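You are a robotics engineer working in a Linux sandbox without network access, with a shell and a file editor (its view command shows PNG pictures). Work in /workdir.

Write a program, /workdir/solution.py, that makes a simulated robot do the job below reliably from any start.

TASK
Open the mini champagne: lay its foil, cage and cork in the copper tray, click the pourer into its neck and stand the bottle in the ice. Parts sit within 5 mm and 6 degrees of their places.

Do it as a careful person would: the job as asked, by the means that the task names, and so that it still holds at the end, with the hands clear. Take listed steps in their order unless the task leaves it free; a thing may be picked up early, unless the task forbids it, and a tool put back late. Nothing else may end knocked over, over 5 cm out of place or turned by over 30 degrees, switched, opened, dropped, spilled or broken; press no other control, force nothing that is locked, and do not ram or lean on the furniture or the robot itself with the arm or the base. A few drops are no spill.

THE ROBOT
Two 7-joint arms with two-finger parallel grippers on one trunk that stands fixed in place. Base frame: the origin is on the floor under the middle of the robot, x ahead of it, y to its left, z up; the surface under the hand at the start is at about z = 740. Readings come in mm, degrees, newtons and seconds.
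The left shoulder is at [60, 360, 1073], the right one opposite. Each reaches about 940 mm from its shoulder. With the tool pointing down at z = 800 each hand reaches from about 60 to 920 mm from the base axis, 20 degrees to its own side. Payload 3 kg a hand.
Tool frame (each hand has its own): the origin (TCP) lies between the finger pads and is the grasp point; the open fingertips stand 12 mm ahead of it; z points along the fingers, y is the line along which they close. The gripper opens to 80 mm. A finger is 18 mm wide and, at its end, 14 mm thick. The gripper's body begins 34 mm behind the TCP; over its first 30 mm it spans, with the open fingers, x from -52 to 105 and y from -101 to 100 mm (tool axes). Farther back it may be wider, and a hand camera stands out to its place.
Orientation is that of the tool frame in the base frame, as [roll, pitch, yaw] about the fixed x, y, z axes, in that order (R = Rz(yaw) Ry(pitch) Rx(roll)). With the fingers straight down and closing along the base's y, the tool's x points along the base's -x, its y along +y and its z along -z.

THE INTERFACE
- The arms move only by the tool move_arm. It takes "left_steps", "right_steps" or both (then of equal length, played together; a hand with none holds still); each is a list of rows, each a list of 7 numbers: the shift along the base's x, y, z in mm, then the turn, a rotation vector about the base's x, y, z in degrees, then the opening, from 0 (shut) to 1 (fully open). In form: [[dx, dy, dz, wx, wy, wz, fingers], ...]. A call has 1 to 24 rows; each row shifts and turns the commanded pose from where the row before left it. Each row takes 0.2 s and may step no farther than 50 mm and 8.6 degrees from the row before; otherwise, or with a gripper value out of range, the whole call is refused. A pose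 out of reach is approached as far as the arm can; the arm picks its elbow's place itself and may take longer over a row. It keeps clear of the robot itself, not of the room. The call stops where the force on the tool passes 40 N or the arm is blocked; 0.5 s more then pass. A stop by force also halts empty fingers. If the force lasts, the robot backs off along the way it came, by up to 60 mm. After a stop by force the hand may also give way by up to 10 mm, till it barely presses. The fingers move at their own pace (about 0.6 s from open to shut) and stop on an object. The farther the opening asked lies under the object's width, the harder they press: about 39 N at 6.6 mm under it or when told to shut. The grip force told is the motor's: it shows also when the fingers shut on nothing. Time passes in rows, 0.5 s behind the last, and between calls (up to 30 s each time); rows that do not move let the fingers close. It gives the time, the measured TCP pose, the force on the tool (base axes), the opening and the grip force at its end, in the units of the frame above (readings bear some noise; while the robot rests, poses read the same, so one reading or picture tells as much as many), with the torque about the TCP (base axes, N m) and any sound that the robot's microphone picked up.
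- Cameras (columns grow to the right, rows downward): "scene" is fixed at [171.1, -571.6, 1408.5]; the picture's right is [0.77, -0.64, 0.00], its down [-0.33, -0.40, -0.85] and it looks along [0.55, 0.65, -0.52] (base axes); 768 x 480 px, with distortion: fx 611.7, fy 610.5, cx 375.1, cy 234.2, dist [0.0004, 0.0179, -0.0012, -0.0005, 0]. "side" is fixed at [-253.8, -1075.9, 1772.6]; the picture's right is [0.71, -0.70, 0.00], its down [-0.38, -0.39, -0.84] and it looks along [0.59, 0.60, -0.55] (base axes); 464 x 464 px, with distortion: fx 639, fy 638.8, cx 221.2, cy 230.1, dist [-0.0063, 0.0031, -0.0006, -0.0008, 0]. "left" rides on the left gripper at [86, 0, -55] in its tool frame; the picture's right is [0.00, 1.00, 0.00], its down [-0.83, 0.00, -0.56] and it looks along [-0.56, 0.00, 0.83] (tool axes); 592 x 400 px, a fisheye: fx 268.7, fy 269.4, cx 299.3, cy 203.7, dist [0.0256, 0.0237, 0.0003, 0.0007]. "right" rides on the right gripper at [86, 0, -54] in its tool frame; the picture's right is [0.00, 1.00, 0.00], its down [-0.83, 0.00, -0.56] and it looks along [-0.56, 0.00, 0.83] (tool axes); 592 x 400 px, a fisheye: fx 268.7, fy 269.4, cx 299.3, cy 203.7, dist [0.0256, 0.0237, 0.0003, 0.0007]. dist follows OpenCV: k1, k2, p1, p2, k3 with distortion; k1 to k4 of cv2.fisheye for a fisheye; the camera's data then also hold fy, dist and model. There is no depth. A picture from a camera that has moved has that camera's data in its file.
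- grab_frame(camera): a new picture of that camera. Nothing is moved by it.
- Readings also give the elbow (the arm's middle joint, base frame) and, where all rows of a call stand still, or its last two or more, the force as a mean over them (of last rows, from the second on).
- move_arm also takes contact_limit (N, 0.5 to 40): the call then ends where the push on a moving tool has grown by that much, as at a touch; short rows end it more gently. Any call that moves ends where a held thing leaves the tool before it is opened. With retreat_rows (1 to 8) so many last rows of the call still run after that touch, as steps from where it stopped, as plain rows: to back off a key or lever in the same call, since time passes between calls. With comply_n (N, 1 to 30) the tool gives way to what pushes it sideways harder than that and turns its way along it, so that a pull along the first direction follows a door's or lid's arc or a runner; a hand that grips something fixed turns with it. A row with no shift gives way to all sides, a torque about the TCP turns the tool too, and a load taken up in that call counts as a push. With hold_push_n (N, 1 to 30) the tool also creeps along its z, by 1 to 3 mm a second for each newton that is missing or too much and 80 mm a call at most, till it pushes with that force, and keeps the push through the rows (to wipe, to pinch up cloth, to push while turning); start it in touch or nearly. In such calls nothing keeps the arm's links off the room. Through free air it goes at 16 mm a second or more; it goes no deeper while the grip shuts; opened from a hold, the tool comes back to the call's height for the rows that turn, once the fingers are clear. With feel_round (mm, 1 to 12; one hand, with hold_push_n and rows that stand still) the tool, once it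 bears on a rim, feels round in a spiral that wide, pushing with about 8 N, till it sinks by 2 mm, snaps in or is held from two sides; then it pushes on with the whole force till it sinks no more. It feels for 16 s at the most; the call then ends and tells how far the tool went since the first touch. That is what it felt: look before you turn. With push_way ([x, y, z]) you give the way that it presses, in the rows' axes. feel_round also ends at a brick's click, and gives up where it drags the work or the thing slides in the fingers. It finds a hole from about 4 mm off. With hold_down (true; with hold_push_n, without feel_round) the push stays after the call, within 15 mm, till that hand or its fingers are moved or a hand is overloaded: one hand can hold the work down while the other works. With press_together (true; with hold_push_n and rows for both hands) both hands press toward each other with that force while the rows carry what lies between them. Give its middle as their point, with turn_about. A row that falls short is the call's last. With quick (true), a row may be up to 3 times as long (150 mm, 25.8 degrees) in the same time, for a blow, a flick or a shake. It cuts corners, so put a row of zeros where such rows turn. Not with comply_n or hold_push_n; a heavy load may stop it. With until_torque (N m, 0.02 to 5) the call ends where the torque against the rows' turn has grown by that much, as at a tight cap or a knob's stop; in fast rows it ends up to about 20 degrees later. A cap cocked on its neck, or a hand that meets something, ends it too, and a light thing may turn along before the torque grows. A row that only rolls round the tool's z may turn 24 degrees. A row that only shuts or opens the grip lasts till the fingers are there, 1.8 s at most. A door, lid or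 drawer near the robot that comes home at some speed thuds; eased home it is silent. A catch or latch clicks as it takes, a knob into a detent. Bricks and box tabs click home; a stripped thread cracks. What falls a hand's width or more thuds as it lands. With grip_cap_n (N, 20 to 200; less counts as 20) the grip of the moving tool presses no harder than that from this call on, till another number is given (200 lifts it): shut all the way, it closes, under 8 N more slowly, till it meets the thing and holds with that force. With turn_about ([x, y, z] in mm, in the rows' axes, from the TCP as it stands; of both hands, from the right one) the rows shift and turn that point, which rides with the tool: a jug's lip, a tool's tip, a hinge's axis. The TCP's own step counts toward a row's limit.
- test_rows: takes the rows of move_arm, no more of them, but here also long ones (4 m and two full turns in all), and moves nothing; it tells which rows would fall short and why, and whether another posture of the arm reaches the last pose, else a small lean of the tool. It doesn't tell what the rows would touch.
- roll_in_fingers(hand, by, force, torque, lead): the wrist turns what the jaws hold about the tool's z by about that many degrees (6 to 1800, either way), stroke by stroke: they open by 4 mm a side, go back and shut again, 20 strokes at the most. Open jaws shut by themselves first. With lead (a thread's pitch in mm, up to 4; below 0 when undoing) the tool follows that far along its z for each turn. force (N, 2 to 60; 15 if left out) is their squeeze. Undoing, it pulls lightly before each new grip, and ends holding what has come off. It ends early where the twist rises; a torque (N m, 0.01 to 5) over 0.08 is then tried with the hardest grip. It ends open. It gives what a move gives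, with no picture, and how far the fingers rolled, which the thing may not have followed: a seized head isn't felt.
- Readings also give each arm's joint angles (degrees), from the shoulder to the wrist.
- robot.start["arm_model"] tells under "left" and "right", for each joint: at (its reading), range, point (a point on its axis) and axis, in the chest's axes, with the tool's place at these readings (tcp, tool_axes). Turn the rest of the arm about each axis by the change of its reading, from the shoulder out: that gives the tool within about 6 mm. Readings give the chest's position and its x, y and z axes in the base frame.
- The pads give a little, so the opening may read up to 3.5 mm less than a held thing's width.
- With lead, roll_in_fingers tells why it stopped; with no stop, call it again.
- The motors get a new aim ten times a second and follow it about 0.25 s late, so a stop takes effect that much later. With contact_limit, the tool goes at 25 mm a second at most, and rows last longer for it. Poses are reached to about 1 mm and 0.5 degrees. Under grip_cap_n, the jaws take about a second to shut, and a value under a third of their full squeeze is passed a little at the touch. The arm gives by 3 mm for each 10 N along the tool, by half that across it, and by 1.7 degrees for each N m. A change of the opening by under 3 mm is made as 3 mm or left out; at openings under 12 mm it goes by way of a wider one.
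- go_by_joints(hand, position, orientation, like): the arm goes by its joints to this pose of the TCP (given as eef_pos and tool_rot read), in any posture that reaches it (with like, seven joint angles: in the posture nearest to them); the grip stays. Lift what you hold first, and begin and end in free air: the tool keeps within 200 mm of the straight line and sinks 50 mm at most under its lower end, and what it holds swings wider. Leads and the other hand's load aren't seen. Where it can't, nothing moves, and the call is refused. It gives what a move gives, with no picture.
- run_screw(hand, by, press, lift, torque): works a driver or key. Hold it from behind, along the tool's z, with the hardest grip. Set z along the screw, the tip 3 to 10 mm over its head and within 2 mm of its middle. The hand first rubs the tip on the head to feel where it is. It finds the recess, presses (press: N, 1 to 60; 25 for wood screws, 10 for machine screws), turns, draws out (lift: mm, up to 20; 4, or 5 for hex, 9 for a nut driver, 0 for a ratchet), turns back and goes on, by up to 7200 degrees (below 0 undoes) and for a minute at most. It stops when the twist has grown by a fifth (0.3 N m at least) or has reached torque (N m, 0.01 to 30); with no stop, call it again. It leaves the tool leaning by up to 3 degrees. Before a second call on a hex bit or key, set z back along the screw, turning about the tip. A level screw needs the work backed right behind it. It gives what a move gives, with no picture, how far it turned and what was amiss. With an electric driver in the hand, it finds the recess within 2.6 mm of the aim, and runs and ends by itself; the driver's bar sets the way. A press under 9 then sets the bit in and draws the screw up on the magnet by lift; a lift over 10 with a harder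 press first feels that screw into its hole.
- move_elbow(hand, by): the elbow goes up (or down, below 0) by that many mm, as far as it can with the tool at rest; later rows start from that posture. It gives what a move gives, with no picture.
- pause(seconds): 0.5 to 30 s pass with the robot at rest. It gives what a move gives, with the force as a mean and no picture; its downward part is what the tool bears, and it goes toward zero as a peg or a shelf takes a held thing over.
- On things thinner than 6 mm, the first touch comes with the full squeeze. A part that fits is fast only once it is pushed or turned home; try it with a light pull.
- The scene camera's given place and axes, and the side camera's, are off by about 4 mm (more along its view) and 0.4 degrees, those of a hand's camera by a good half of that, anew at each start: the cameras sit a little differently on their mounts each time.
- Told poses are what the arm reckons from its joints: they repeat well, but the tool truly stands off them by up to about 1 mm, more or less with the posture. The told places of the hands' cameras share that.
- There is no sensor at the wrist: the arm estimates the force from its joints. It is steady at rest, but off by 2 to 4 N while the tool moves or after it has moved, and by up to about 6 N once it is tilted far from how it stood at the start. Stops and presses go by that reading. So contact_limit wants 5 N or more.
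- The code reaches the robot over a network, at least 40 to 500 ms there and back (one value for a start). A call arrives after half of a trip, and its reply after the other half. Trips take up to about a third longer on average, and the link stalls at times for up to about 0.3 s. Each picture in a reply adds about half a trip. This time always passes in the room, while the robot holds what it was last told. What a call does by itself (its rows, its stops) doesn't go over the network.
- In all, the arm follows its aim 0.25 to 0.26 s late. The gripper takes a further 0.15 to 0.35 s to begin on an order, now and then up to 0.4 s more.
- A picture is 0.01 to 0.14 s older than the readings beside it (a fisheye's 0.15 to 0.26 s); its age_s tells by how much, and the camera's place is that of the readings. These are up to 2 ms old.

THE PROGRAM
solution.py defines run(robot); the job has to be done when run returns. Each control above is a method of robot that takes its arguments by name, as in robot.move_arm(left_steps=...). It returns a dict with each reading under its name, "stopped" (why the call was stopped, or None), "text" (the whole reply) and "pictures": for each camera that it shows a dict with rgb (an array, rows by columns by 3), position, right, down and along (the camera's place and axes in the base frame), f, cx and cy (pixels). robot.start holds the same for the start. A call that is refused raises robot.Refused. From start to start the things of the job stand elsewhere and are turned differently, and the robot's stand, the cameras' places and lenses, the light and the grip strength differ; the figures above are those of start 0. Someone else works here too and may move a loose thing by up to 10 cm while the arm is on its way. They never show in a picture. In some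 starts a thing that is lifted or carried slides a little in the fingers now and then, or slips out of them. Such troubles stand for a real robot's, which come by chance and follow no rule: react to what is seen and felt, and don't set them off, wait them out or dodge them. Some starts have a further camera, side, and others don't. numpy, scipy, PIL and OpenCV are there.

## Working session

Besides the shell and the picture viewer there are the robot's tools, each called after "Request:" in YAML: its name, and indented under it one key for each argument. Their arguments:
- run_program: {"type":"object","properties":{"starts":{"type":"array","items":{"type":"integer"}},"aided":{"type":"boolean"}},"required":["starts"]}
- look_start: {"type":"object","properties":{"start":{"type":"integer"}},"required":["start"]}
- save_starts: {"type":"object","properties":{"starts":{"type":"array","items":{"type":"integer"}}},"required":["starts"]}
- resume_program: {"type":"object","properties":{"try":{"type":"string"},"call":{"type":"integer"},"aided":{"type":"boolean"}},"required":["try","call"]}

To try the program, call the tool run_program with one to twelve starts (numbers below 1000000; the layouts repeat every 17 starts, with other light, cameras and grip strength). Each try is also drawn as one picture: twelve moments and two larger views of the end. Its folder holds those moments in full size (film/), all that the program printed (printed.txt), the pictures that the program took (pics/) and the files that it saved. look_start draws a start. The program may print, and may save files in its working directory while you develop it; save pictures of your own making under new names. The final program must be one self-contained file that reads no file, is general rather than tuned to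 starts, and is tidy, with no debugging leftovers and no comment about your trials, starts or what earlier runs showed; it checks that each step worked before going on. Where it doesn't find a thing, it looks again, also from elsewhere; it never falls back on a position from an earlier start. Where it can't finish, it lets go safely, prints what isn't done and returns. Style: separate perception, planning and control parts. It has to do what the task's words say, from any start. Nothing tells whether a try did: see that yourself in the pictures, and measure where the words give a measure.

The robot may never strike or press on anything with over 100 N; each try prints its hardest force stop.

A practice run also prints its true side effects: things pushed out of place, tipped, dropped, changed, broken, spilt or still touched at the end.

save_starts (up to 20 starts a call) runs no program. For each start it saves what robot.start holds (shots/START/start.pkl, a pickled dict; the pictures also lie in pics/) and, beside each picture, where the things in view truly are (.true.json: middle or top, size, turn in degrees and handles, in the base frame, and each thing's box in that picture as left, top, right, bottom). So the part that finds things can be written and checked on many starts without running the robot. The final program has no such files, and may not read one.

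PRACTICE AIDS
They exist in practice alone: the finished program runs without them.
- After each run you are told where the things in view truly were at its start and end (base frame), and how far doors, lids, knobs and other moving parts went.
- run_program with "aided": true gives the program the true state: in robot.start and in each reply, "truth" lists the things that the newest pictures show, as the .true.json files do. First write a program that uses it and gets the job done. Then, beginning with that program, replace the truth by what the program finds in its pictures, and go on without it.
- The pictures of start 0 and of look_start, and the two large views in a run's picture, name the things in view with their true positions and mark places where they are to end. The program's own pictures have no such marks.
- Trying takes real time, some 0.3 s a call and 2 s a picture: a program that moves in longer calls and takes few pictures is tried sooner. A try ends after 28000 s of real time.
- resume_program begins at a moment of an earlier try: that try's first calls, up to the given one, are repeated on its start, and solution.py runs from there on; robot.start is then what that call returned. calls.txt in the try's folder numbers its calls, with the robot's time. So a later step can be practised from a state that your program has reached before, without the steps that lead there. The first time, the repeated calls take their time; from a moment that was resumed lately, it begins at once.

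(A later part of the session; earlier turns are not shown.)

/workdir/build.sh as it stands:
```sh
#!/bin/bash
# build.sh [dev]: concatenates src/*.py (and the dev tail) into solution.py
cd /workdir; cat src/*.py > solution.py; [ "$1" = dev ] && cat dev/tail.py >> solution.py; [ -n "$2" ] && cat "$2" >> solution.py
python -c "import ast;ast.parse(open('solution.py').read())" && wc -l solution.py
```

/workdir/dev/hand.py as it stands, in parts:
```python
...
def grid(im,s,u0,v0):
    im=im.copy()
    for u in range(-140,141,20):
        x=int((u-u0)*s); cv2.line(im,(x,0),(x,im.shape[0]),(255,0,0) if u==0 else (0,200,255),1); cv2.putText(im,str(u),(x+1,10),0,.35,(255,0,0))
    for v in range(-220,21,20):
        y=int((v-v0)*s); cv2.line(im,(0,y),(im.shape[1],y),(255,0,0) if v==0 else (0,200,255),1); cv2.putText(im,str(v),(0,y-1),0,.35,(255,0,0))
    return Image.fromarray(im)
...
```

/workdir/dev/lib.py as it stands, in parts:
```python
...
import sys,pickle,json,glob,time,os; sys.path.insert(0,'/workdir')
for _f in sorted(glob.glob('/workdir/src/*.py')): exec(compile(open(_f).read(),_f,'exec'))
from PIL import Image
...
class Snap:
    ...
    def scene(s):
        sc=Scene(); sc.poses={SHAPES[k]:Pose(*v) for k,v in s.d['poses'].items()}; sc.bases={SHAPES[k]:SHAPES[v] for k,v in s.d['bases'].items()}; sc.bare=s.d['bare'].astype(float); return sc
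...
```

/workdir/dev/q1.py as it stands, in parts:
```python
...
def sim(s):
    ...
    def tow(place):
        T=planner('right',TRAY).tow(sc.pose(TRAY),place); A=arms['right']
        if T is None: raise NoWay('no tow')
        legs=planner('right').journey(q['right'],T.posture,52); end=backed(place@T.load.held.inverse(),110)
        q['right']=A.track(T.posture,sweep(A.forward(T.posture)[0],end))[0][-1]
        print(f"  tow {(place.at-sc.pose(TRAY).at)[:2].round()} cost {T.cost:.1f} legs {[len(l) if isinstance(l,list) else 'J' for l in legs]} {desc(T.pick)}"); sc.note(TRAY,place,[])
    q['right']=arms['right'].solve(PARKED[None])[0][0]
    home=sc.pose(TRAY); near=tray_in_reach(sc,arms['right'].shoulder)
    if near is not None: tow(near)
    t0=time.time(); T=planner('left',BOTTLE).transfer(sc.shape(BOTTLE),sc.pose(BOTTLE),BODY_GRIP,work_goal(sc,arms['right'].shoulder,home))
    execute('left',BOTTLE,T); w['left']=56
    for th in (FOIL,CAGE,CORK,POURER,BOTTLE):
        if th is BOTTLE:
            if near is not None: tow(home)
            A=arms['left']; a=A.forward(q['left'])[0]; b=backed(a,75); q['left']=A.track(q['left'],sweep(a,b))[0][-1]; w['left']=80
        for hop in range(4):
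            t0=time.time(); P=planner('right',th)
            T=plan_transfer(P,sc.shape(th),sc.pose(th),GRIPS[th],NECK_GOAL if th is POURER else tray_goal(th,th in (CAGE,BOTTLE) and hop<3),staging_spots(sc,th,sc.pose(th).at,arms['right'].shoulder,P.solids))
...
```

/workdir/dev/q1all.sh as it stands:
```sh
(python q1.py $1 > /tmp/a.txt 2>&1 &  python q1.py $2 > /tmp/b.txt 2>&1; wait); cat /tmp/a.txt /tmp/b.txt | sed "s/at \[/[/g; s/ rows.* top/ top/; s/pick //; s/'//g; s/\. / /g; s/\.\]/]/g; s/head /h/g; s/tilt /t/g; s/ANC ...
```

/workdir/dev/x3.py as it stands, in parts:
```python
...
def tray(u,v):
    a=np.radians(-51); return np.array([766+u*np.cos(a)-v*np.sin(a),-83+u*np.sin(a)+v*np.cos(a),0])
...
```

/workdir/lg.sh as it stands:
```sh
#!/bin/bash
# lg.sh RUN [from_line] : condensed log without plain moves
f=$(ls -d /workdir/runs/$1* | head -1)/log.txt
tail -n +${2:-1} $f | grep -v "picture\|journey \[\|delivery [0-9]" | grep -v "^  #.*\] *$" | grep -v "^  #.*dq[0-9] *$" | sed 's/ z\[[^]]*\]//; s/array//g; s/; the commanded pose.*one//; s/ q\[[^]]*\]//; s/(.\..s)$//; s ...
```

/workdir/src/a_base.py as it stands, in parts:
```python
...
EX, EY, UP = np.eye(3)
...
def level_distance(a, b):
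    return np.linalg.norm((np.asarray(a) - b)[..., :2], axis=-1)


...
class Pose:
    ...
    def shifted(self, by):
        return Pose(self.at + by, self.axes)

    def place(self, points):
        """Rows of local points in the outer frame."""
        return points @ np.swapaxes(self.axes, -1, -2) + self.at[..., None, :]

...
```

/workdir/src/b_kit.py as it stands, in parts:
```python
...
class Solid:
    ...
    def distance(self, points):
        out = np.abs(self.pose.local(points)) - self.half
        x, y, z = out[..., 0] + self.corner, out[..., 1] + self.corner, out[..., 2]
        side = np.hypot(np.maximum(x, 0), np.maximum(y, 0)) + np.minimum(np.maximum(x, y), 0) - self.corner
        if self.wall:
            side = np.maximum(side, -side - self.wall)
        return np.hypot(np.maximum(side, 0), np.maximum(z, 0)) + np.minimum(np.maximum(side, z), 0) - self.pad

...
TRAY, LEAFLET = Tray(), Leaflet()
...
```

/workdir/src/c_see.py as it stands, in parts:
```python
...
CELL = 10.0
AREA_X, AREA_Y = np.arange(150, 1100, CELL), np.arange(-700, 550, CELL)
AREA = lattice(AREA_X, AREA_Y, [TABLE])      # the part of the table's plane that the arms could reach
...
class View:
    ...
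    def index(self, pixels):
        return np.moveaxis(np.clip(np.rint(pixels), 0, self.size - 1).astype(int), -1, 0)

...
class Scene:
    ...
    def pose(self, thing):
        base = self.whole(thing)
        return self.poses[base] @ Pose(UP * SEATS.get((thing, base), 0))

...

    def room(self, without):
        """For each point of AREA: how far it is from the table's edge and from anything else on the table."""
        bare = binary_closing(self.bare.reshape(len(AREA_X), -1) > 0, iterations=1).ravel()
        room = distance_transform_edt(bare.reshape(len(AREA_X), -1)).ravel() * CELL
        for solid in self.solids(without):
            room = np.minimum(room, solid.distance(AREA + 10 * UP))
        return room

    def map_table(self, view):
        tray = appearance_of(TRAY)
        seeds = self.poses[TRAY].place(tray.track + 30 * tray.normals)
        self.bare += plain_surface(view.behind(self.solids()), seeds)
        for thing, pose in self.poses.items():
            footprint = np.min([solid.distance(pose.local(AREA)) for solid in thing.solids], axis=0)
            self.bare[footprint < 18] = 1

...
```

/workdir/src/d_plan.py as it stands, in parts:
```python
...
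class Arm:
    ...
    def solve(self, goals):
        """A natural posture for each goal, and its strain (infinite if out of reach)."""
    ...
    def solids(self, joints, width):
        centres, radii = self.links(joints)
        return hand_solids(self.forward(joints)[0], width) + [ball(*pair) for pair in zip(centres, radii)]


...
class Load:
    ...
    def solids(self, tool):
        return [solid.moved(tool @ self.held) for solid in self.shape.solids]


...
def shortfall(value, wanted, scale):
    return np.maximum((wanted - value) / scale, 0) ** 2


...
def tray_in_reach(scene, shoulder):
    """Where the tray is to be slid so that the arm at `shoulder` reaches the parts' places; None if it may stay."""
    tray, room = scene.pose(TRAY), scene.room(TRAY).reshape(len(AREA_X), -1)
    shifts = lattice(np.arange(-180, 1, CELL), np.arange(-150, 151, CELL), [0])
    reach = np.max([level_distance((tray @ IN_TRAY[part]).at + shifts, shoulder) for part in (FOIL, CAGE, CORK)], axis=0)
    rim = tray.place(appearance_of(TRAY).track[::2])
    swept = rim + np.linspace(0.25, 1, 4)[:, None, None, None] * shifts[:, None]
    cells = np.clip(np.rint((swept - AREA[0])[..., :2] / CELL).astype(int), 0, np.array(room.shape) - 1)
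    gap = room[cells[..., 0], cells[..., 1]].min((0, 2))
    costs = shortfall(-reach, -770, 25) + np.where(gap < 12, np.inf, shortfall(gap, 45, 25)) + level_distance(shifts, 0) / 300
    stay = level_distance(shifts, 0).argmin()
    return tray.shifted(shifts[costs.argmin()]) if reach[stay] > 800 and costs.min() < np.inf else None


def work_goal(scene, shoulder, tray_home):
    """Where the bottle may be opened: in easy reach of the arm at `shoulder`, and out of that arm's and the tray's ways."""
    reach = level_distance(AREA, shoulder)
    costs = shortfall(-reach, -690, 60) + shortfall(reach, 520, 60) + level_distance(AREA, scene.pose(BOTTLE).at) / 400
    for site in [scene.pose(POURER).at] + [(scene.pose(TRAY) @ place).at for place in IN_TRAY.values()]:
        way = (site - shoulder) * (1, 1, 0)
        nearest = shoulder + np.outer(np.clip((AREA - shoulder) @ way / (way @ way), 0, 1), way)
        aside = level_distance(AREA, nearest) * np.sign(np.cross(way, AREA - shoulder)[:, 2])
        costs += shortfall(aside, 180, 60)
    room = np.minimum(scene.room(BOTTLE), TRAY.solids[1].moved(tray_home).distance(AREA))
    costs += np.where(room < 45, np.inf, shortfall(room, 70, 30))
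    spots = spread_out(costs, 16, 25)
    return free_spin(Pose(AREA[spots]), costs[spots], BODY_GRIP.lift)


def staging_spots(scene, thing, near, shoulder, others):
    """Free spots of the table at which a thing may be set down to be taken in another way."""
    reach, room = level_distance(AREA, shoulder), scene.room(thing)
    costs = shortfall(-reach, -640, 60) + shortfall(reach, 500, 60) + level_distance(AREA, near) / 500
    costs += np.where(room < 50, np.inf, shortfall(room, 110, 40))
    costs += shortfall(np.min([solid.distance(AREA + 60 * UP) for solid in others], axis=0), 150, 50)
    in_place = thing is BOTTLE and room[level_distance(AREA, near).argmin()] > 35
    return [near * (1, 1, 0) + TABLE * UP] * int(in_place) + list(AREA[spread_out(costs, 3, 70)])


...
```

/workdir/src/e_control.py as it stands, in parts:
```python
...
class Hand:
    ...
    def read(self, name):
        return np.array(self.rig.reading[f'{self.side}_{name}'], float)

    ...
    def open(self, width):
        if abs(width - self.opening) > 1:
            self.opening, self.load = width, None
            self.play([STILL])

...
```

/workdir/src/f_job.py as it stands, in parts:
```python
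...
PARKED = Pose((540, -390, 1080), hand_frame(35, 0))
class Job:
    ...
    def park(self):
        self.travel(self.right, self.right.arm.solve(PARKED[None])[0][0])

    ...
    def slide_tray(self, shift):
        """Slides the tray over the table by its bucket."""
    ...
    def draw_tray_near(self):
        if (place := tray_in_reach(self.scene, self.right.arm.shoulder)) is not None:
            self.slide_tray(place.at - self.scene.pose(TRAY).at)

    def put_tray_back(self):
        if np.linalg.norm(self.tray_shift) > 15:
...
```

```bash
cd /workdir && cat > dev/ed.py <<'EOF'
def sub(f,a,b,n=1):
    s=open(f).read(); assert s.count(a)>=1,(f,a); open(f,'w').write(s.replace(a,b) if n==0 else s.replace(a,b,n))
def cut(f,a,b,new):
    s=open(f).read(); i=s.index(a); j=s.index(b,i) if b else len(s); open(f,'w').write(s[:i]+new+s[j:])
A,K,S,P,C,J=['/workdir/src/'+n+'.py' for n in ('a_base','b_kit','c_see','d_plan','e_control','f_job')]
EOF
cd dev && python - <<'EOF'
from ed import *
cut(P,"    swept = rim + np.linspace(0.25","def work_goal",'''    swept = rim + np.linspace(0, 1, 5)[:, None, None, None] * shifts[:, None]
    cells = np.clip(np.rint((swept - AREA[0])[..., :2] / CELL).astype(int), 0, np.array(room.shape) - 1)
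    gaps = room[cells[..., 0], cells[..., 1]].min(2)
    costs = shortfall(-reach, -775, 25) + shortfall(gaps[-1], 35, 25) + level_distance(shifts, 0) / 80
    costs[gaps.min(0) < np.minimum(gaps[0], 12)] = np.inf
    return tray.shifted(shifts[costs.argmin()]) if reach[level_distance(shifts, 0).argmin()] > 800 else None


''')
cut(S,"    def room(self, without):","    def map_table",'''    def table(self):
        """Where in AREA the table is known to be, as a grid."""
        return binary_closing(self.bare.reshape(len(AREA_X), -1) > 0, iterations=1)

    def room(self, without):
        """For each point of AREA: how far it is from the table's edge and from anything else on the table."""
        room = distance_transform_edt(self.table()).ravel() * CELL
        for solid in self.solids(without):
            room = np.minimum(room, solid.distance(AREA + 10 * UP))
        return room

    def clutter_distance(self):
        """For each point of AREA: how far it is from whatever stands behind the bare part of the table."""
        table = self.table()
        return distance_transform_edt(table | ~np.maximum.accumulate(table, axis=0)).ravel() * CELL

''')
sub(P,"shortfall(room, 110, 40))\n","shortfall(room, 90, 40)) + shortfall(scene.clutter_distance(), 170, 50)\n")
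sub(J,"""            self.slide_tray(place.at - self.scene.pose(TRAY).at)
""","""            self.slide_tray(place.at - self.scene.pose(TRAY).at)
            self.park()
""")
sub('q1.py',"    if near is not None: tow(near)\n","    if near is not None: tow(near); q['right']=arms['right'].solve(PARKED[None])[0][0]\n")
EOF
export OMP_NUM_THREADS=1 OPENBLAS_NUM_THREADS=1; time bash q1all.sh "1 2 4 7 9" "12 13 15 16 11" | grep -v "foil\|cage\|pourer" | sed 's/ q \[.*//'
```

```text
START 1 3.3s
 tow [-40 -20] cost 0.0 legs [11] [ 783 -157 820] h-28 t0
 l bottle cost 1.8 legs [J, J, 40] [767 148 823] h118 t-90 -> [629 73 823] h110 t-90 top 828 lean 0 0.6s
 r cork cost 3.5 legs [4, J, 2] [627 68 940] h30 t45 -> [ 653 -392 757] h70 t-45 top 970 lean 90 11.8s
 r cork cost 2.8 legs [5, J, 5] [ 644 -416 758] h70 t29 -> [ 660 -419 776] h-98 t-59 top 801 lean 164 3.3s
 r cork cost 0.3 legs [28] [ 661 -415 772] h22 t15 -> [ 777 -261 776] h52 t15 top 876 * lean 180 0.9s
 tow [40 20] cost 0.0 legs [9] [ 743 -177 820] h-28 t0
 r bottle cost 2.0 legs [1, J, 2] [630 70 916] h-120 t-53 -> [630 70 916] h-48 t-52 top 926 lean 0 1.1s
 r bottle cost 2.4 legs [1, J, J, J, 1] [630 70 916] h172 t-52 -> [ 805 -116 932] h-128 t-52 top 1066 * lean 0 5.9s
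START 2 1.8s
 tow [-20 -20] cost 0.0 legs [12] [723 -85 820] h-11 t0
 l bottle cost 1.4 legs [J, J, 0, J, J, 3] [603 146 823] h118 t-90 -> [578 133 823] h120 t-90 top 828 lean 0 4.2s
 r cork cost 3.6 legs [4, J, 4] [577 128 940] h30 t45 -> [ 594 -253 757] h130 t-45 top 976 lean 90 12.2s
 r cork cost 3.4 legs [5, J, 5] [ 611 -273 758] h130 t22 -> [ 610 -280 776] h-51 t-66 top 801 lean 164 3.7s
 r cork cost 0.3 legs [32] [ 607 -276 772] h89 t15 -> [ 760 -176 776] h69 t15 top 876 * lean 180 1.0s
 tow [20 20] cost 0.0 legs [10] [ 703 -105 820] h-11 t0
 r bottle cost 0.8 legs [12] [580 130 916] h-40 t-53 -> [732 -40 932] h-131 t-53 top 1026 * lean 0 0.5s
START 4 2.0s
 tow [-70 -50] cost 0.0 legs [12] [ 775 -109 820] h-15 t0
 l bottle cost 3.1 legs [J, J, 0, J, J, 3] [734 190 823] h124 t-90 -> [618 153 823] h120 t-90 top 828 lean 0 2.4s
 r cork cost 3.4 legs [4, J, 2] [617 147 940] h40 t45 -> [ 652 -381 757] h80 t-45 top 970 lean 90 11.0s
 r cork cost 2.8 legs [5, J, 5] [ 647 -406 758] h80 t29 -> [ 660 -409 776] h-95 t-59 top 801 lean 164 3.5s
 r cork cost 0.3 legs [32] [ 660 -405 772] h55 t15 -> [ 756 -233 776] h65 t15 top 876 * lean 180 1.0s
 tow [70 50] cost 0.0 legs [17] [ 705 -159 820] h-15 t0
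 r bottle cost 2.6 legs [1, J, 2] [620 150 916] h-120 t-60 -> [620 150 916] h-55 t-60 top 926 lean 0 1.5s
 r bottle cost 1.4 legs [10] [620 150 916] h-115 t-53 -> [620 150 916] h-45 t-53 top 926 lean 0 3.1s
 r bottle cost 0.7 legs [8] [620 150 916] h-95 t-53 -> [787 -64 932] h-85 t-53 top 1026 * lean 0 0.5s
START 7 1.8s
 tow [ -90 -150] cost 0.0 legs [17] [ 826 -259 820] h151 t0
 l bottle cost 1.8 legs [J, J, 35] [708 64 823] h117 t-90 -> [669 23 823] h110 t-90 top 828 lean 0 0.4s
 r cork cost 3.8 legs [4, J, 3] [672 17 940] h120 t90 -> [ 693 -562 757] h70 t-0 top 975 lean 90 10.1s
 r cork cost 3.2 legs [5, J, 5] [ 684 -586 758] h70 t29 -> [ 690 -570 776] h-139 t-59 top 801 lean 164 2.8s
 r cork cost 0.6 legs [5, J, 4] [ 694 -567 772] h161 t0 -> [ 847 -281 776] h-169 t-0 top 916 * lean 180 1.4s
 tow [ 90 150] cost 0.0 legs [15] [ 736 -409 820] h151 t0
 r bottle cost 1.4 legs [1, J, 2] [670 20 916] h-130 t-53 -> [670 20 916] h-49 t-53 top 926 lean 0 1.6s
 r bottle cost 0.8 legs [10] [670 20 916] h-119 t-53 -> [ 848 -219 932] h-99 t-53 top 1026 * lean 0 0.5s
START 9 1.9s
 tow [-70 -50] cost 0.0 legs [12] [ 789 -114 820] h101 t0
 l bottle cost 3.2 legs [J, J, 0, J, J, J, 4] [760 174 822] h118 t-90 -> [618 153 823] h120 t-90 top 828 lean 0 1.9s
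 r cork cost 3.5 legs [4, J, 2] [617 147 940] h40 t45 -> [ 668 -386 757] h30 t-45 top 974 lean 90 10.8s
 r cork cost 2.7 legs [5, J, 5] [ 646 -398 758] h30 t29 -> [ 660 -400 776] h-129 t-59 top 801 lean 164 3.0s
 r cork cost 0.3 legs [5, J, 4] [ 663 -396 772] h-69 t-15 -> [ 787 -226 776] h-69 t-15 top 876 * lean 180 0.9s
 tow [70 50] cost 0.0 legs [12] [ 719 -164 820] h101 t0
 r bottle cost 1.2 legs [1, J, 2] [620 150 916] h-120 t-53 -> [620 150 916] h-49 t-53 top 926 lean 0 3.5s
 r bottle cost 0.7 legs [5] [620 150 916] h-79 t-53 -> [ 744 -122 932] h-69 t-53 top 1026 * lean 0 0.4s
START 12 3.3s
 tow [-50 -20] cost 0.0 legs [10] [ 770 -200 820] h97 t0
 l bottle cost 1.6 legs [0, J, J, J, 3] [662 101 823] h116 t-90 -> [639 73 823] h110 t-90 top 828 lean 0 2.3s
 r cork cost 3.6 legs [4, J, 2] [637 68 940] h30 t45 -> [ 662 -531 757] h80 t-45 top 970 lean 90 10.7s
 r cork cost 2.9 legs [5, J, 5] [ 657 -556 758] h80 t29 -> [ 660 -560 776] h47 t-59 top 801 lean 164 2.8s
 r cork cost 0.3 legs [5, J, 6] [ 657 -564 772] h-73 t-15 -> [ 793 -267 776] h-63 t-15 top 876 * lean 180 0.9s
 tow [50 20] cost 0.0 legs [1, J, 1] [ 720 -220 820] h97 t0
 r bottle cost 2.4 legs [1, J, 1] [640 70 916] h-70 t-53 -> [ 725 -206 932] h167 t-53 top 1026 * lean 0 1.7s
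START 13 1.8s
 tow [ -30 -100] cost 0.0 legs [10] [ 800 -252 820] h-22 t0
 l bottle cost 2.5 legs [0, J, 6] [771 132 823] h116 t-90 -> [669 63 823] h110 t-90 top 828 lean 0 1.0s
 r cork cost 3.6 legs [4, J, 2] [667 58 940] h30 t45 -> [ 690 -511 757] h90 t-45 top 971 lean 90 10.1s
 r cork cost 3.1 legs [5, J, 7] [ 690 -537 758] h90 t29 -> [ 690 -530 776] h-122 t-59 top 801 lean 164 2.8s
 r cork cost 0.5 legs [5, J, 4] [ 693 -526 772] h-102 t0 -> [ 826 -190 776] h-72 t0 top 916 * lean 180 0.9s
 tow [ 30 100] cost 0.0 legs [14] [ 770 -352 820] h-22 t0
 r bottle cost 0.8 legs [12] [670 60 916] h-50 t-53 -> [ 817 -209 932] h-152 t-52 top 1026 * lean 0 0.4s
START 15 1.7s
 tow [-50 -30] cost 0.0 legs [12] [ 765 -110 820] h87 t0
 l bottle cost 1.6 legs [J, J, 0, J, J, 3] [682 191 823] h121 t-90 -> [578 133 823] h120 t-90 top 828 lean 0 7.8s
 r cork cost 3.6 legs [4, J, 4] [577 128 940] h30 t45 -> [ 596 -302 757] h120 t-45 top 972 lean 90 12.1s
 r cork cost 3.5 legs [5, J, 5] [ 608 -324 758] h120 t22 -> [ 610 -329 776] h-63 t-66 top 801 lean 164 3.5s
 r cork cost 0.5 legs [5, J, 6] [ 608 -325 772] h-73 t0 -> [760 -18 776] h-53 t-0 top 916 * lean 180 1.2s
 tow [50 30] cost 0.0 legs [1, J, 3] [ 715 -140 820] h87 t0
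 r bottle cost 1.7 legs [1, J, 1] [580 130 916] h-40 t-53 -> [580 130 916] h-113 t-53 top 926 lean 0 4.9s
 r bottle cost 0.7 legs [12] [580 130 916] h-43 t-60 -> [ 811 -113 932] h-93 t-60 top 1026 * lean 0 0.4s
START 16 1.7s
 tow [-60 -20] cost 0.0 legs [13] [780 -87 820] h-51 t0
 l bottle cost 1.8 legs [J, J, 0, J, J, J, 4] [768 156 823] h122 t-90 -> [578 133 823] h120 t-90 top 828 lean 0 2.1s
 r cork cost 3.6 legs [5, J, 4] [577 128 940] h30 t45 -> [ 604 -333 757] h130 t-45 top 976 lean 90 11.1s
 r cork cost 3.3 legs [5, J, 5] [ 621 -353 758] h-50 t-44 -> [ 618 -345 777] h109 t37 top 802 lean 157 3.1s
 r cork cost 0.5 legs [5, J, 6] [ 618 -343 772] h169 t-0 -> [776 -51 776] h-171 t0 top 916 * lean 180 1.1s
 tow [60 20] cost 0.0 legs [9] [ 720 -107 820] h-51 t0
 r bottle cost 0.6 legs [1, J, 2] [580 130 916] h-160 t-60 -> [ 744 -115 932] h179 t-60 top 1026 * lean 0 0.8s
START 11 1.8s
 l bottle cost 1.5 legs [J, J, 0, J, J, 3] [668 194 823] h118 t-90 -> [578 133 823] h120 t-90 top 828 lean 0 7.6s
 r cork cost 3.5 legs [4, J, 2] [577 127 940] h40 t45 -> [ 617 -304 757] h40 t-45 top 966 lean 90 12.7s
 r cork cost 2.7 legs [5, J, 5] [ 597 -321 758] h40 t29 -> [ 610 -320 776] h-126 t-59 top 801 lean 164 3.6s
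 r cork cost 0.3 legs [5, J, 4] [ 613 -316 772] h4 t15 -> [ 725 -134 776] h24 t15 top 876 * lean 180 1.1s
 r bottle cost 0.7 legs [17] [580 130 916] h-40 t-53 -> [772 -18 932] h-86 t-53 top 1026 * lean 0 0.4s
real	2m30.027s
user	4m52.986s
sys	0m1.210s
```

```bash
cd /workdir && ./build.sh dev
```

```text
2027 solution.py
```

Request:
run_program:
  starts: [2,7,5,9]
  aided: true

```text
start 2: the program ran to its end; ended at 326 s after 179 calls; force stops 0; side effects: none; picture: runs/026_start2/film.png
truly, at the start (base frame, mm): chiller tray middle [766.0, -83.0, 788.0], turned -51.0 degrees; mini champagne bottle middle [604.0, 144.0, 835.0], turned 37.0 degrees; gold foil middle [604.0, 144.0, 932.0], turned 37.0 degrees; copper pourer middle [585.0, -40.0, 777.0], turned -90.0 degrees
truly, at the end (base frame, mm): chiller tray middle [767.0, -88.0, 788.0], turned -55.0 degrees; mini champagne bottle middle [553.0, 203.0, 835.0], turned 45.0 degrees; gold foil middle [821.0, -100.0, 765.0], turned 7.0 degrees; wire cage middle [845.0, -150.0, 761.0], turned -37.0 degrees; small cork middle [777.0, -160.0, 761.0], turned 97.0 degrees; copper pourer middle [553.0, 203.0, 946.0], turned -73.0 degrees
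Stopped: there is no way to take the bottle. Not done: stand the bottle in the ice; move the hands clear.
calls 179 pictures 31 cpu 94s time 326s

start 7: the program ran to its end; ended at 411 s after 207 calls; force stops 0; side effects: none; picture: runs/026_start7/film.png
truly, at the start (base frame, mm): chiller tray middle [873.0, -170.0, 788.0], turned 61.0 degrees; mini champagne bottle middle [709.0, 62.0, 835.0], turned -32.0 degrees; gold foil middle [709.0, 62.0, 932.0], turned -32.0 degrees; copper pourer middle [685.0, -140.0, 777.0], turned -90.0 degrees
truly, at the end (base frame, mm): chiller tray middle [874.0, -172.0, 788.0], turned 60.0 degrees; mini champagne bottle middle [849.0, -219.0, 851.0], turned 62.0 degrees; gold foil middle [865.0, -113.0, 765.0], turned -59.0 degrees; wire cage middle [901.0, -71.0, 761.0], turned 58.0 degrees; small cork middle [938.0, -130.0, 761.0], turned -97.0 degrees; copper pourer middle [849.0, -219.0, 962.0], turned 31.0 degrees
The job is done.
calls 207 pictures 34 cpu 35s time 411s

start 5: the program ran to its end; ended at 25 s after 23 calls; force stops 0; side effects: none; picture: runs/026_start5/film.png
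truly, at the start (base frame, mm): chiller tray middle [584.0, -57.0, 788.0], turned -167.0 degrees; mini champagne bottle middle [317.0, -6.0, 835.0], turned 121.0 degrees; gold foil middle [317.0, -6.0, 932.0], turned 121.0 degrees; copper pourer middle [540.0, -215.0, 777.0], turned 0.0 degrees; bottle leaflet middle [560.0, 235.0, 873.0], turned -11.0 degrees
truly, at the end (base frame, mm): chiller tray middle [584.0, -57.0, 788.0], turned -167.0 degrees; mini champagne bottle middle [317.0, -6.0, 835.0], turned 121.0 degrees; gold foil middle [317.0, -6.0, 932.0], turned 121.0 degrees; copper pourer middle [540.0, -215.0, 777.0], turned 0.0 degrees
Trying again, since go_by_joints was refused: it found no way there; nothing moved.
Trying again, since go_by_joints was refused: it found no way there; nothing moved.
Trying again, since go_by_joints was refused: it found no way there; nothing moved.
Trying again, since go_by_joints was refused: it found no way there; nothing moved.
Trying again, since go_by_joints was refused: it found no way there; nothing moved.
Trying again, since go_by_joints was refused: it found no way there; nothing moved.
Trying again, since go_by_joints was refused: it found no way there; nothing moved.
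Trying again, since go_by_joints was refused: it found no way there; nothing moved.
Trying again, since go_by_joints was refused: it found no way there; nothing moved.
Trying again, since go_by_joints was refused: it found no way there; nothing moved.
Stopped: the bottle does not get to its place. Not done: take hold of the bottle; lay the foil in the tray; lay the cage in the tray; lay the cork in the tray; click the pourer into the neck; put the tray back; stand the bottle in the ice; move the hands clear.
calls 23 pictures 5 cpu 11s time 19s

start 9: the program ran to its end; ended at 373 s after 209 calls; force stops 0; side effects: none; picture: runs/026_start9/film.png
truly, at the start (base frame, mm): chiller tray middle [798.0, -129.0, 788.0], turned -9.0 degrees; mini champagne bottle middle [761.0, 172.0, 835.0], turned -91.0 degrees; gold foil middle [761.0, 172.0, 932.0], turned -91.0 degrees; copper pourer middle [635.0, 10.0, 777.0], turned -90.0 degrees
truly, at the end (base frame, mm): chiller tray middle [798.0, -128.0, 788.0], turned -7.0 degrees; mini champagne bottle middle [744.0, -119.0, 851.0], turned -7.0 degrees; gold foil middle [858.0, -95.0, 765.0], turned -82.0 degrees; wire cage middle [911.0, -115.0, 761.0], turned -10.0 degrees; small cork middle [865.0, -182.0, 761.0], turned -154.0 degrees; copper pourer middle [744.0, -119.0, 962.0], turned -8.0 degrees; bottle leaflet middle [1104.0, -79.0, 873.0], turned -106.0 degrees; flute foot middle [890.0, -505.0, 756.0], turned -90.0 degrees
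Stopped: there is no way to take the bottle. Not done: stand the bottle in the ice; move the hands clear.
calls 209 pictures 34 cpu 77s time 373s
```

```bash
cd /workdir; ./lg.sh 026_start2; echo; ./lg.sh 026_start5 | head -20; tail -8 runs/026_start5/log.txt
```

```text
 find tray True [767.8 -83. 740. ] y-50.9 ERR [ 1.8 -0. -48. ] yaw 0.1 tilt 0.0/0 
 find leaflet True [962.9 -41.7 740. ] y-91.7 
 find stand True [585.5 -41.1 740. ] y-0.0 ERR [ 0.5 -1.1 -37. ] yaw 90.0 tilt 0.0/0 
 find bottle True [604.9 142.7 739.8] y37.0 ERR [ 0.6 -1.1 -0.2] yaw 0.0 tilt 0.2/0 
 confirm tray True [768.3 -82.3 740. ] y-50.9 ERR [ 2.3 0.7 -48. ] yaw 0.1 tilt 0.0/0 
 approach tray cost 0.0 pick [740.9 -85.1 820. ] h9 t0 l0 anchor None 
 confirm tray True [ 748.8 -143.5 740. ] y-52.8 ERR [ 1.8 0.5 -48. ] yaw 0.2 tilt 0.0/0 
 confirm bottle True [604.4 139.8 741. ] y38.0 ERR [ 0.3 -4.1 1. ] yaw 1.0 tilt 0.1/0 
 approach bottle cost 1.4 pick [602.9 142.5 824. ] h118 t-90 l-0 anchor None 
 in_hand bottle (([1. , 0. , 9.2]), ([-0. , 2. , -0.2])) ERR [ 4.8 -8.9 2.2] yaw 2.0 tilt 2.1/1 
 carry [578.5 132.6 823. ] h120 t-90 l0 
 #40 65s l 6 {'contact_limit': 5} [579.3 133.2 824.2] h120 t-90 l0 F[ 3.5 -2. -3.9] w55.2 stopped in row 6 (left hand): touch; the commanded pose now lies on the row's li
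 confirm bottle True [578.3 136.8 739.8] y71.9 ERR [-0.8 1.5 -0.3] yaw 33.9 tilt 0.8/0 
 confirm bottle True [578.6 136.7 739.7] y65.9 ERR [-0.6 1.5 -0.3] yaw 27.9 tilt 0.7/0 
 approach foil cost 0.3 pick [578.2 134.1 942.7] h-34 t-15 l1 anchor tray 
 #51 85s r 11 [ 577.8 133.3 1000.6] h-34 t-15 l1 F[-2.5 0.8 -1.5] w34.5 heard: pop
 in_hand foil (([-2.2, 0.1, 2.6]), ([-0.1, 0.3, -0. ])) ERR [ 0.8 -1.2 -3.8] yaw 27.3 tilt 0.6/1 
 confirm tray True [ 748.6 -144.1 740. ] y-52.6 ERR [ 1.6 -0.1 -48. ] yaw 0.4 tilt 0.0/0 
 carry [ 800.7 -154.6 777. ] h-63 t-15 l-0 
 confirm foil True [ 800.5 -154.3 744. ] y37.7 ERR [-0.5 0.7 0.3] yaw 27.7 tilt 0.0/0 
 misplacement foil 0.3 
 confirm bottle True [578.7 135. 740.1] y19.9 ERR [-0. 0.4 0.1] yaw -18.1 tilt 0.4/0 
 confirm bottle True [578.8 134. 739.6] y19.9 ERR [ 0. 0.4 -0.4] yaw -18.1 tilt 0.3/0 
 approach cage cost 0.4 pick [579.3 134.8 943.6] h-140 t-15 l0 anchor tray 
 #73 128s r 11 [579.5 134.7 994.1] h-140 t-15 l0 F[-1.4 2.2 -1.2] w29.0 heard: pop
 in_hand cage (([ 5.7, -0.3, -0.5]), ([-0.2, 8.1, -0. ])) ERR [ 2.6 -2.3 1.4] yaw -18.6 tilt 8.4/1 
 confirm tray True [ 748.6 -143.3 740. ] y-52.5 ERR [ 1.6 0.7 -48. ] yaw 0.5 tilt 0.0/0 
 carry [ 826.3 -203.5 773. ] h147 t-15 l0 
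 confirm cage True [ 826.3 -201.4 744. ] y-52.4 ERR [-0.7 1.6 0.5] yaw -18.4 tilt 0.0/0 
 misplacement cage 2.0 
 confirm bottle True [581.8 135.9 739.3] y19.9 ERR [ 2.8 1.6 -0.7] yaw -18.1 tilt 0.2/0 
 approach cork cost 3.5 pick [578.2 133.3 939.3] h30 t45 l0 anchor None (12.0s)
 #93 176s r 10 [577.4 133.4 978.1] h30 t45 l0 F[-2.7 1.9 0.3] w24.2 heard: pop
 in_hand cork (([ 1.7, -1.1, -1.2]), ([ 0.4, -0.2, -0.4])) ERR [ 0. 1.3 -1.6] yaw 158.6 tilt 90.0/94 
 carry [ 595.5 -292.2 757. ] h120 t-45 l-0 
 confirm cork True [ 614.3 -316.6 748.4] y84.2 ERR [1.4 0.9 0.6] yaw -98.8 tilt 76.0/76 
 confirm cork True [ 614.3 -316.7 748.4] y84.3 ERR [1.4 0.8 0.6] yaw -98.7 tilt 76.0/76 
 approach cork cost 3.4 pick [ 614.5 -316.9 757.7] h119 t22 l1 anchor None 
 in_hand cork (([-1.6, -0.1, 0.9]), ([0. , 2.6, 0.1])) ERR [0.5 0.7 0.1] yaw 28.6 tilt 166.6/165 
 carry [ 609.7 -319.5 776.1] h-53 t-66 l-0 
 #118 225s r 8 {'contact_limit': 5} [ 609.6 -319.6 777. ] h-52 t-67 l-0 F[-2.2 1.1 2.3] w14.5 stopped in row 8 (right hand): touch; the commanded pose now lies on the row
 confirm cork True [ 608.9 -319.5 774. ] y137.9 ERR [-0.1 0.5 0. ] yaw 27.9 tilt 180.0/180 
 confirm cork True [ 609.4 -319.9 774. ] y137.9 ERR [0.4 0.1 0. ] yaw 27.9 tilt 180.0/180 
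 approach cork cost 0.3 pick [ 609.4 -319.9 772. ] h78 t15 l-0 anchor tray 
 in_hand cork (([ 0.4, -0.1, -0.3]), ([-0. , -0.5, 0. ])) ERR [ 0.2 -0. 0.9] yaw 27.5 tilt 179.4/180 
 confirm tray True [ 748.6 -143.2 740. ] y-52.6 ERR [ 1.6 0.8 -48. ] yaw 0.4 tilt 0.0/0 
 carry [ 760.3 -216.1 776. ] h67 t15 l-0 
 confirm cork True [ 760.9 -216.5 778. ] y127.5 ERR [ 0.9 -0.5 0. ] yaw 27.5 tilt 180.0/180 
 misplacement cork 0.7 
 confirm stand True [585.6 -40.5 740. ] y-0.0 ERR [ 0.6 -0.5 -37. ] yaw 90.0 tilt 0.0/0 
 approach pourer cost 0.4 pick [585.6 -40.5 781. ] h-0 t0 l0 anchor bottle 
 in_hand pourer (([-1.1, -0. , 1.1]), ([-0. , -2.1, -0. ])) ERR [ 0.7 0.3 -0.2] yaw 89.8 tilt 2.2/1 
 confirm bottle True [579.1 134.3 739.8] y19.9 ERR [ 0.7 -0.2 -0.2] yaw -18.1 tilt 0.4/0 
 carry [578.2 133.2 949.8] h10 t0 l0 
 #154 287s r 14 {'contact_limit': 5} [578.8 133. 953.7] h10 t0 l0 F[ 0.1 0.2 -0.1] w25.8 stopped in row 14 (right hand): touch; the commanded pose now lies on the row's l
 #156 292s r 10 {'hold_push_n': 21} [578.8 134.5 950. ] h10 t1 l0 F[-5.1 -4.4 21.3] w25.8 heard: snap
 confirm tray True [ 748.7 -143. 740. ] y-52.7 ERR [ 1.7 1. -48. ] yaw 0.3 tilt 0.0/0 
 approach tray cost 0.0 pick [ 721.2 -144.9 820. ] h7 t0 l0 anchor None 
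 confirm tray True [769. -87.4 740. ] y-54.9 ERR [ 2. 0.6 -48. ] yaw 0.1 tilt 0.0/0 
 confirm bottle False 
 find bottle True [552.2 203.5 739.9] y32.0 ERR [-0.6 0.3 -0.1] yaw -13.0 tilt 0.2/0 
 approach raised NoWay('there is no way to take the bottle') (51.9s)

 find tray True [579.3 -59.8 740. ] y-167.4 ERR [ -4.7 -2.8 -48. ] yaw -0.4 tilt 0.0/0 
 find leaflet True [534.2 139.8 740. ] y-10.9 
 find stand True [ 537.7 -213.6 740. ] y0.0 ERR [ -2.3 1.4 -37. ] yaw 0.0 tilt 0.0/0 
 find bottle True [307. -5.4 739.9] y122.0 ERR [-9.7 0.8 -0.1] yaw 1.0 tilt 0.2/0 
 REFUSED go_by_joints go_by_joints was refused: it found no way there; nothing moved
 approach raised Setback('go_by_joints was refused: it found no way there; nothing moved') 
 REFUSED go_by_joints go_by_joints was refused: it found no way there; nothing moved
 approach raised Setback('go_by_joints was refused: it found no way there; nothing moved') 
 REFUSED go_by_joints go_by_joints was refused: it found no way there; nothing moved
 approach raised Setback('go_by_joints was refused: it found no way there; nothing moved') 
 REFUSED go_by_joints go_by_joints was refused: it found no way there; nothing moved
 approach raised Setback('go_by_joints was refused: it found no way there; nothing moved') 
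 REFUSED go_by_joints go_by_joints was refused: it found no way there; nothing moved
 approach raised Setback('go_by_joints was refused: it found no way there; nothing moved') 
 REFUSED go_by_joints go_by_joints was refused: it found no way there; nothing moved
 approach raised Setback('go_by_joints was refused: it found no way there; nothing moved') 
 REFUSED go_by_joints go_by_joints was refused: it found no way there; nothing moved
 approach raised Setback('go_by_joints was refused: it found no way there; nothing moved') 
 REFUSED go_by_joints go_by_joints was refused: it found no way there; nothing moved
 approach raised Setback('go_by_joints was refused: it found no way there; nothing moved') 
  REFUSED go_by_joints go_by_joints was refused: it found no way there; nothing moved
    approach raised Setback('go_by_joints was refused: it found no way there; nothing moved') (0.7s)
    journey [0, 'J', 'J', 1] (0.3s)
  REFUSED go_by_joints go_by_joints was refused: it found no way there; nothing moved
    approach raised Setback('go_by_joints was refused: it found no way there; nothing moved') (0.6s)
    journey [0, 'J', 'J', 1] (0.3s)
  REFUSED go_by_joints go_by_joints was refused: it found no way there; nothing moved
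    approach raised Setback('go_by_joints was refused: it found no way there; nothing moved') (0.6s)
```

```bash
cd /workdir && ./lg.sh 026_start9 | tail -32; echo; ./lg.sh 026_start7 | grep -v "in_hand\|carry"
```

```text
 in_hand cork (([-1.8, -1.2, 1.1]), ([-0.2, 1.5, -0.5])) ERR [-1.5 -0.1 -1.6] yaw -34.4 tilt 165.1/165 
 carry [ 650.4 -409.6 776.1] h-129 t-59 l0 
 confirm cork True [ 649.8 -409.1 774. ] y-178.6 ERR [-1.2 -0.1 0. ] yaw -34.6 tilt 180.0/180 
 confirm cork True [ 649.6 -409.2 774. ] y-178.6 ERR [-1.4 -0.2 0. ] yaw -34.6 tilt 180.0/180 
 approach cork cost 0.3 pick [ 649.6 -409.2 772. ] h-69 t-15 l0 anchor tray 
 in_hand cork (([ 0.7, -0.3, 0.9]), ([-0.3, -1.6, -0.1])) ERR [-0.4 -0.2 -1.1] yaw -34.5 tilt 178.2/179 
 confirm tray True [ 728.5 -188.3 740. ] y-8.2 ERR [ 0.5 -0.3 -48. ] yaw 0.8 tilt 0.0/0 
 carry [ 787.8 -232.3 776. ] h-68 t-15 l0 
 confirm cork True [ 786.9 -231.3 778. ] y-178.4 ERR [-1.1 -0.3 0. ] yaw -34.4 tilt 180.0/180 
 misplacement cork 1.3 
 confirm stand True [635.3 9.3 740. ] y-0.0 ERR [ 0.3 -0.7 -37. ] yaw 90.0 tilt 0.0/0 
 approach pourer cost 0.4 pick [635.3 9.3 781. ] h10 t0 l0 anchor bottle 
 in_hand pourer (([-1. , -0.3, 1.3]), ([ 0.7, -0.7, 0. ])) ERR [ 1. -0.1 -1.9] yaw 90.3 tilt 0.8/0 
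 confirm bottle True [618.1 153.8 739.9] y-89.8 ERR [-0.2 -0.2 -2.1] yaw -0.8 tilt 0.2/0 
 carry [617.4 153.8 949.9] h10 t0 l-0 
 #150 279s r 10 {'hold_push_n': 21} [618.9 155.4 949.8] h10 t0 l0 F[-3.6 -3.4 19.9] w25.7 heard: snap
 confirm tray True [ 728.2 -187.9 740. ] y-8.5 ERR [ 0.2 0.1 -48. ] yaw 0.5 tilt 0.0/0 
 approach tray cost 0.0 pick [ 718.9 -170.6 820. ] h101 t0 l0 anchor None 
 confirm tray True [ 798.9 -127.4 740. ] y-7.5 ERR [ 0.9 0.6 -48. ] yaw -0.5 tilt 0.0/0 
 confirm bottle True [616.3 153.5 740. ] y-90.1 ERR [-1.4 0.3 -0. ] yaw -1.1 tilt 0.2/0 
 approach bottle cost 1.3 pick [616.8 153.2 916. ] h-110 t-53 l-0 anchor None 
 in_hand bottle (([-15.3, 0.2, -18.8]), ([-0.1, -6.9, -0.1])) ERR [ 7.3 -10.3 -2.8] yaw -1.4 tilt 6.6/1 
 carry [619.8 150.5 916. ] h-47 t-53 l-0 
 confirm bottle True [619.1 153.7 740.1] y-27.4 ERR [-1.5 0.2 0.1] yaw -0.4 tilt 0.9/0 
 confirm bottle True [619.6 153.7 739.9] y-27.4 ERR [-1.3 0.2 -0.1] yaw -0.4 tilt 0.7/0 
 approach bottle cost 0.7 pick [621.6 152.8 915.9] h-87 t-53 l-1 anchor tray 
 in_hand bottle (([-4.7, 1.2, -1. ]), ([-0.3, -1.9, -0.4])) ERR [-1.3 -1. -3.8] yaw -1.3 tilt 2.0/2 
 confirm tray True [ 793.8 -128.4 740. ] y-8.1 ERR [ -4.2 -0.4 -48. ] yaw -1.1 tilt 0.0/0 
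 carry [ 739.4 -120.7 932. ] h-68 t-53 l0 
 confirm bottle True [ 742.7 -120.1 756.2] y-8.1 ERR [-1. -0.9 0.2] yaw -1.1 tilt 0.2/0 
 misplacement bottle 4.0 
 approach raised NoWay('there is no way to take the bottle') (39.2s)

 find tray True [ 876.2 -170.9 740. ] y60.4 ERR [ 3.2 -0.9 -48. ] yaw -0.6 tilt 0.0/0 
 find leaflet True [1082. -142.8 740. ] y-103.7 
 find stand True [ 685.8 -141.2 740. ] y0.0 ERR [ 0.8 -1.2 -37. ] yaw 90.0 tilt 0.0/0 
 find bottle True [709.1 61.2 739.9] y-33.0 ERR [-0. -0.7 -0.1] yaw -1.0 tilt 0.1/0 
 confirm tray True [ 876.6 -170.1 740. ] y60.5 ERR [ 3.6 -0.1 -48. ] yaw -0.5 tilt 0.0/0 
 approach tray cost 0.0 pick [ 809.9 -241.3 820. ] h121 t0 l0 anchor None 
 confirm tray True [ 763.6 -258.5 740. ] y64.2 ERR [ 3.6 0.5 -48. ] yaw 0.2 tilt 0.0/0 
 confirm bottle True [709. 59.6 740.5] y-31.0 ERR [ 0.3 -2.1 0.5] yaw 1.0 tilt 0.2/0 
 approach bottle cost 1.8 pick [707.8 62.5 823.5] h119 t-90 l0 anchor None 
 #39 71s l 6 {'contact_limit': 5} [669. 23.2 828.3] h110 t-90 l-0 F[0.6 1.8 2.6] w55.8 stopped in row 4 (left hand): touch; the commanded pose now lies on the row's line,
 confirm bottle True [669.8 24.3 740. ] y-41.3 ERR [ 2.3 0.9 -0. ] yaw -0.3 tilt 0.9/0 
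 approach foil cost 0.4 pick [670.8 21.4 942.9] h139 t-22 l-0 anchor tray 
 #47 89s r 11 [ 669.5 21.4 1001.5] h139 t-22 l-0 F[ 1. 1.6 -0.9] w34.5 heard: pop
 confirm tray True [ 763.3 -258.5 740. ] y64.1 ERR [ 3.3 0.5 -48. ] yaw 0.1 tilt 0.0/0 
 confirm foil True [ 750.8 -205.2 744. ] y-56.1 ERR [0.8 0.8 0.3] yaw 0.9 tilt 0.0/0 
 misplacement foil 2.5 
 confirm bottle True [668. 22.9 740.1] y-40.3 ERR [0.5 1. 0.1] yaw 1.7 tilt 0.3/1 
 approach cage cost 0.6 pick [669. 23.2 944.1] h-60 t-8 l-0 anchor tray 
 #65 127s r 11 [669.4 22.9 995. ] h-60 t-8 l-0 F[ 0.1 0.3 -0.4] w28.5 heard: pop
 confirm tray True [ 762.9 -258.8 740. ] y64.4 ERR [ 2.9 0.2 -48. ] yaw 0.4 tilt 0.0/0 
 confirm cage True [ 784.4 -161.5 744. ] y64.7 ERR [ 1.4 -0.5 0.5] yaw 3.7 tilt 0.0/0 
 misplacement cage 3.1 
 confirm bottle True [666.3 22.3 740. ] y-41.3 ERR [-0.1 0.4 0. ] yaw 0.7 tilt 1.0/0 
 approach cork cost 3.6 pick [670.9 18.7 940. ] h-71 t-68 l-1 anchor None (10.2s)
 #85 172s r 10 [670.5 19.8 980.1] h-71 t-68 l-1 F[-4.6 -1.7 3.9] w24.2 heard: pop
 confirm cork True [ 711.8 -523.1 748.4] y60.4 ERR [ 1.5 -0.8 0.6] yaw 2.4 tilt 76.0/76 
 confirm cork True [ 712.4 -522.6 748.4] y61.0 ERR [ 2.1 -0.5 0.6] yaw 3.0 tilt 76.0/76 
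 approach cork cost 4.1 pick [ 712.7 -522.4 757.7] h173 t22 l1 anchor None 
 #112 229s r 8 {'contact_limit': 5} [ 702.4 -514.5 778.1] h-115 t-60 l-0 F[-3.6 -1.5 2. ] w14.5 stopped in row 8 (right hand): touch; the commanded pose now lies on the r
 confirm cork True [ 700.2 -516.4 774. ] y-145.4 ERR [1.2 0.6 0. ] yaw -18.4 tilt 180.0/180 
 confirm cork True [ 700.4 -516.2 774. ] y-145.4 ERR [1.4 0.8 0. ] yaw -18.4 tilt 180.0/180 
 approach cork cost 0.4 pick [ 700.4 -516.2 772. ] h165 t-0 l0 anchor tray 
 confirm tray True [ 760.8 -258. 740. ] y63.8 ERR [ 0.8 1. -48. ] yaw -0.2 tilt 0.0/0 
 #130 266s r 9 {'contact_limit': 5} [ 821. -215.6 777. ] h-166 t0 l-0 F[ 0.3 -0.7 0.5] w14.8 stopped in row 9 (right hand): touch; the commanded pose now lies on the row'
 confirm cork True [ 822.8 -214.5 778. ] y-116.3 ERR [1.8 0.5 0. ] yaw -24.3 tilt 180.0/180 
 misplacement cork 2.0 
 confirm stand True [ 685.9 -140.6 740. ] y0.0 ERR [ 0.9 -0.6 -37. ] yaw 90.0 tilt 0.0/0 
 approach pourer cost 0.4 pick [ 685.9 -140.6 781. ] h50 t0 l0 anchor bottle 
 confirm bottle True [670.6 21.6 739.8] y-40.3 ERR [ 2.2 -0.2 -0.2] yaw 1.7 tilt 0.3/0 
 #148 301s r 10 {'hold_push_n': 21} [670.1 23.2 950.2] h70 t0 l-1 F[-4.8 -2.7 20.2] w25.8 heard: snap
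 confirm tray True [ 761.1 -258.2 740. ] y64.0 ERR [ 1.1 0.8 -48. ] yaw -0.0 tilt 0.0/0 
 approach tray cost 0.0 pick [ 694.9 -326.3 820. ] h114 t0 l0 anchor None 
 confirm tray True [ 877.2 -172. 740. ] y59.9 ERR [ 3.2 0. -48. ] yaw -0.1 tilt 0.0/0 
 confirm bottle True [668.5 23.8 740.3] y-40.2 ERR [0.8 1.3 0.3] yaw 1.8 tilt 0.3/0 
 approach bottle cost 1.4 pick [669.1 22.9 916.3] h-130 t-53 l-0 anchor None 
 confirm bottle True [670.2 21.6 740.4] y40.0 ERR [-0.2 1.2 0.4] yaw 2.0 tilt 0.5/0 
 confirm bottle True [670.9 21.6 740.8] y40.0 ERR [0.5 1.1 0.8] yaw 2.0 tilt 0.5/0 
 approach bottle cost 0.7 pick [672. 20.7 916.8] h150 t-52 l-0 anchor tray 
 confirm tray True [ 877.3 -171.3 740. ] y60.2 ERR [ 3.3 0.7 -48. ] yaw 0.2 tilt 0.0/0 
 #201 399s r 7 {'contact_limit': 5} [ 850.3 -219.1 936.3] h170 t-53 l0 F[-1.4 -0.4 -3.2] w27.0 stopped in row 7 (right hand): touch; the commanded pose now lies on the ro
 confirm bottle True [ 850. -217.7 756.5] y60.1 ERR [1.1 1. 0.5] yaw -1.9 tilt 0.2/0 
 misplacement bottle 1.3 
```

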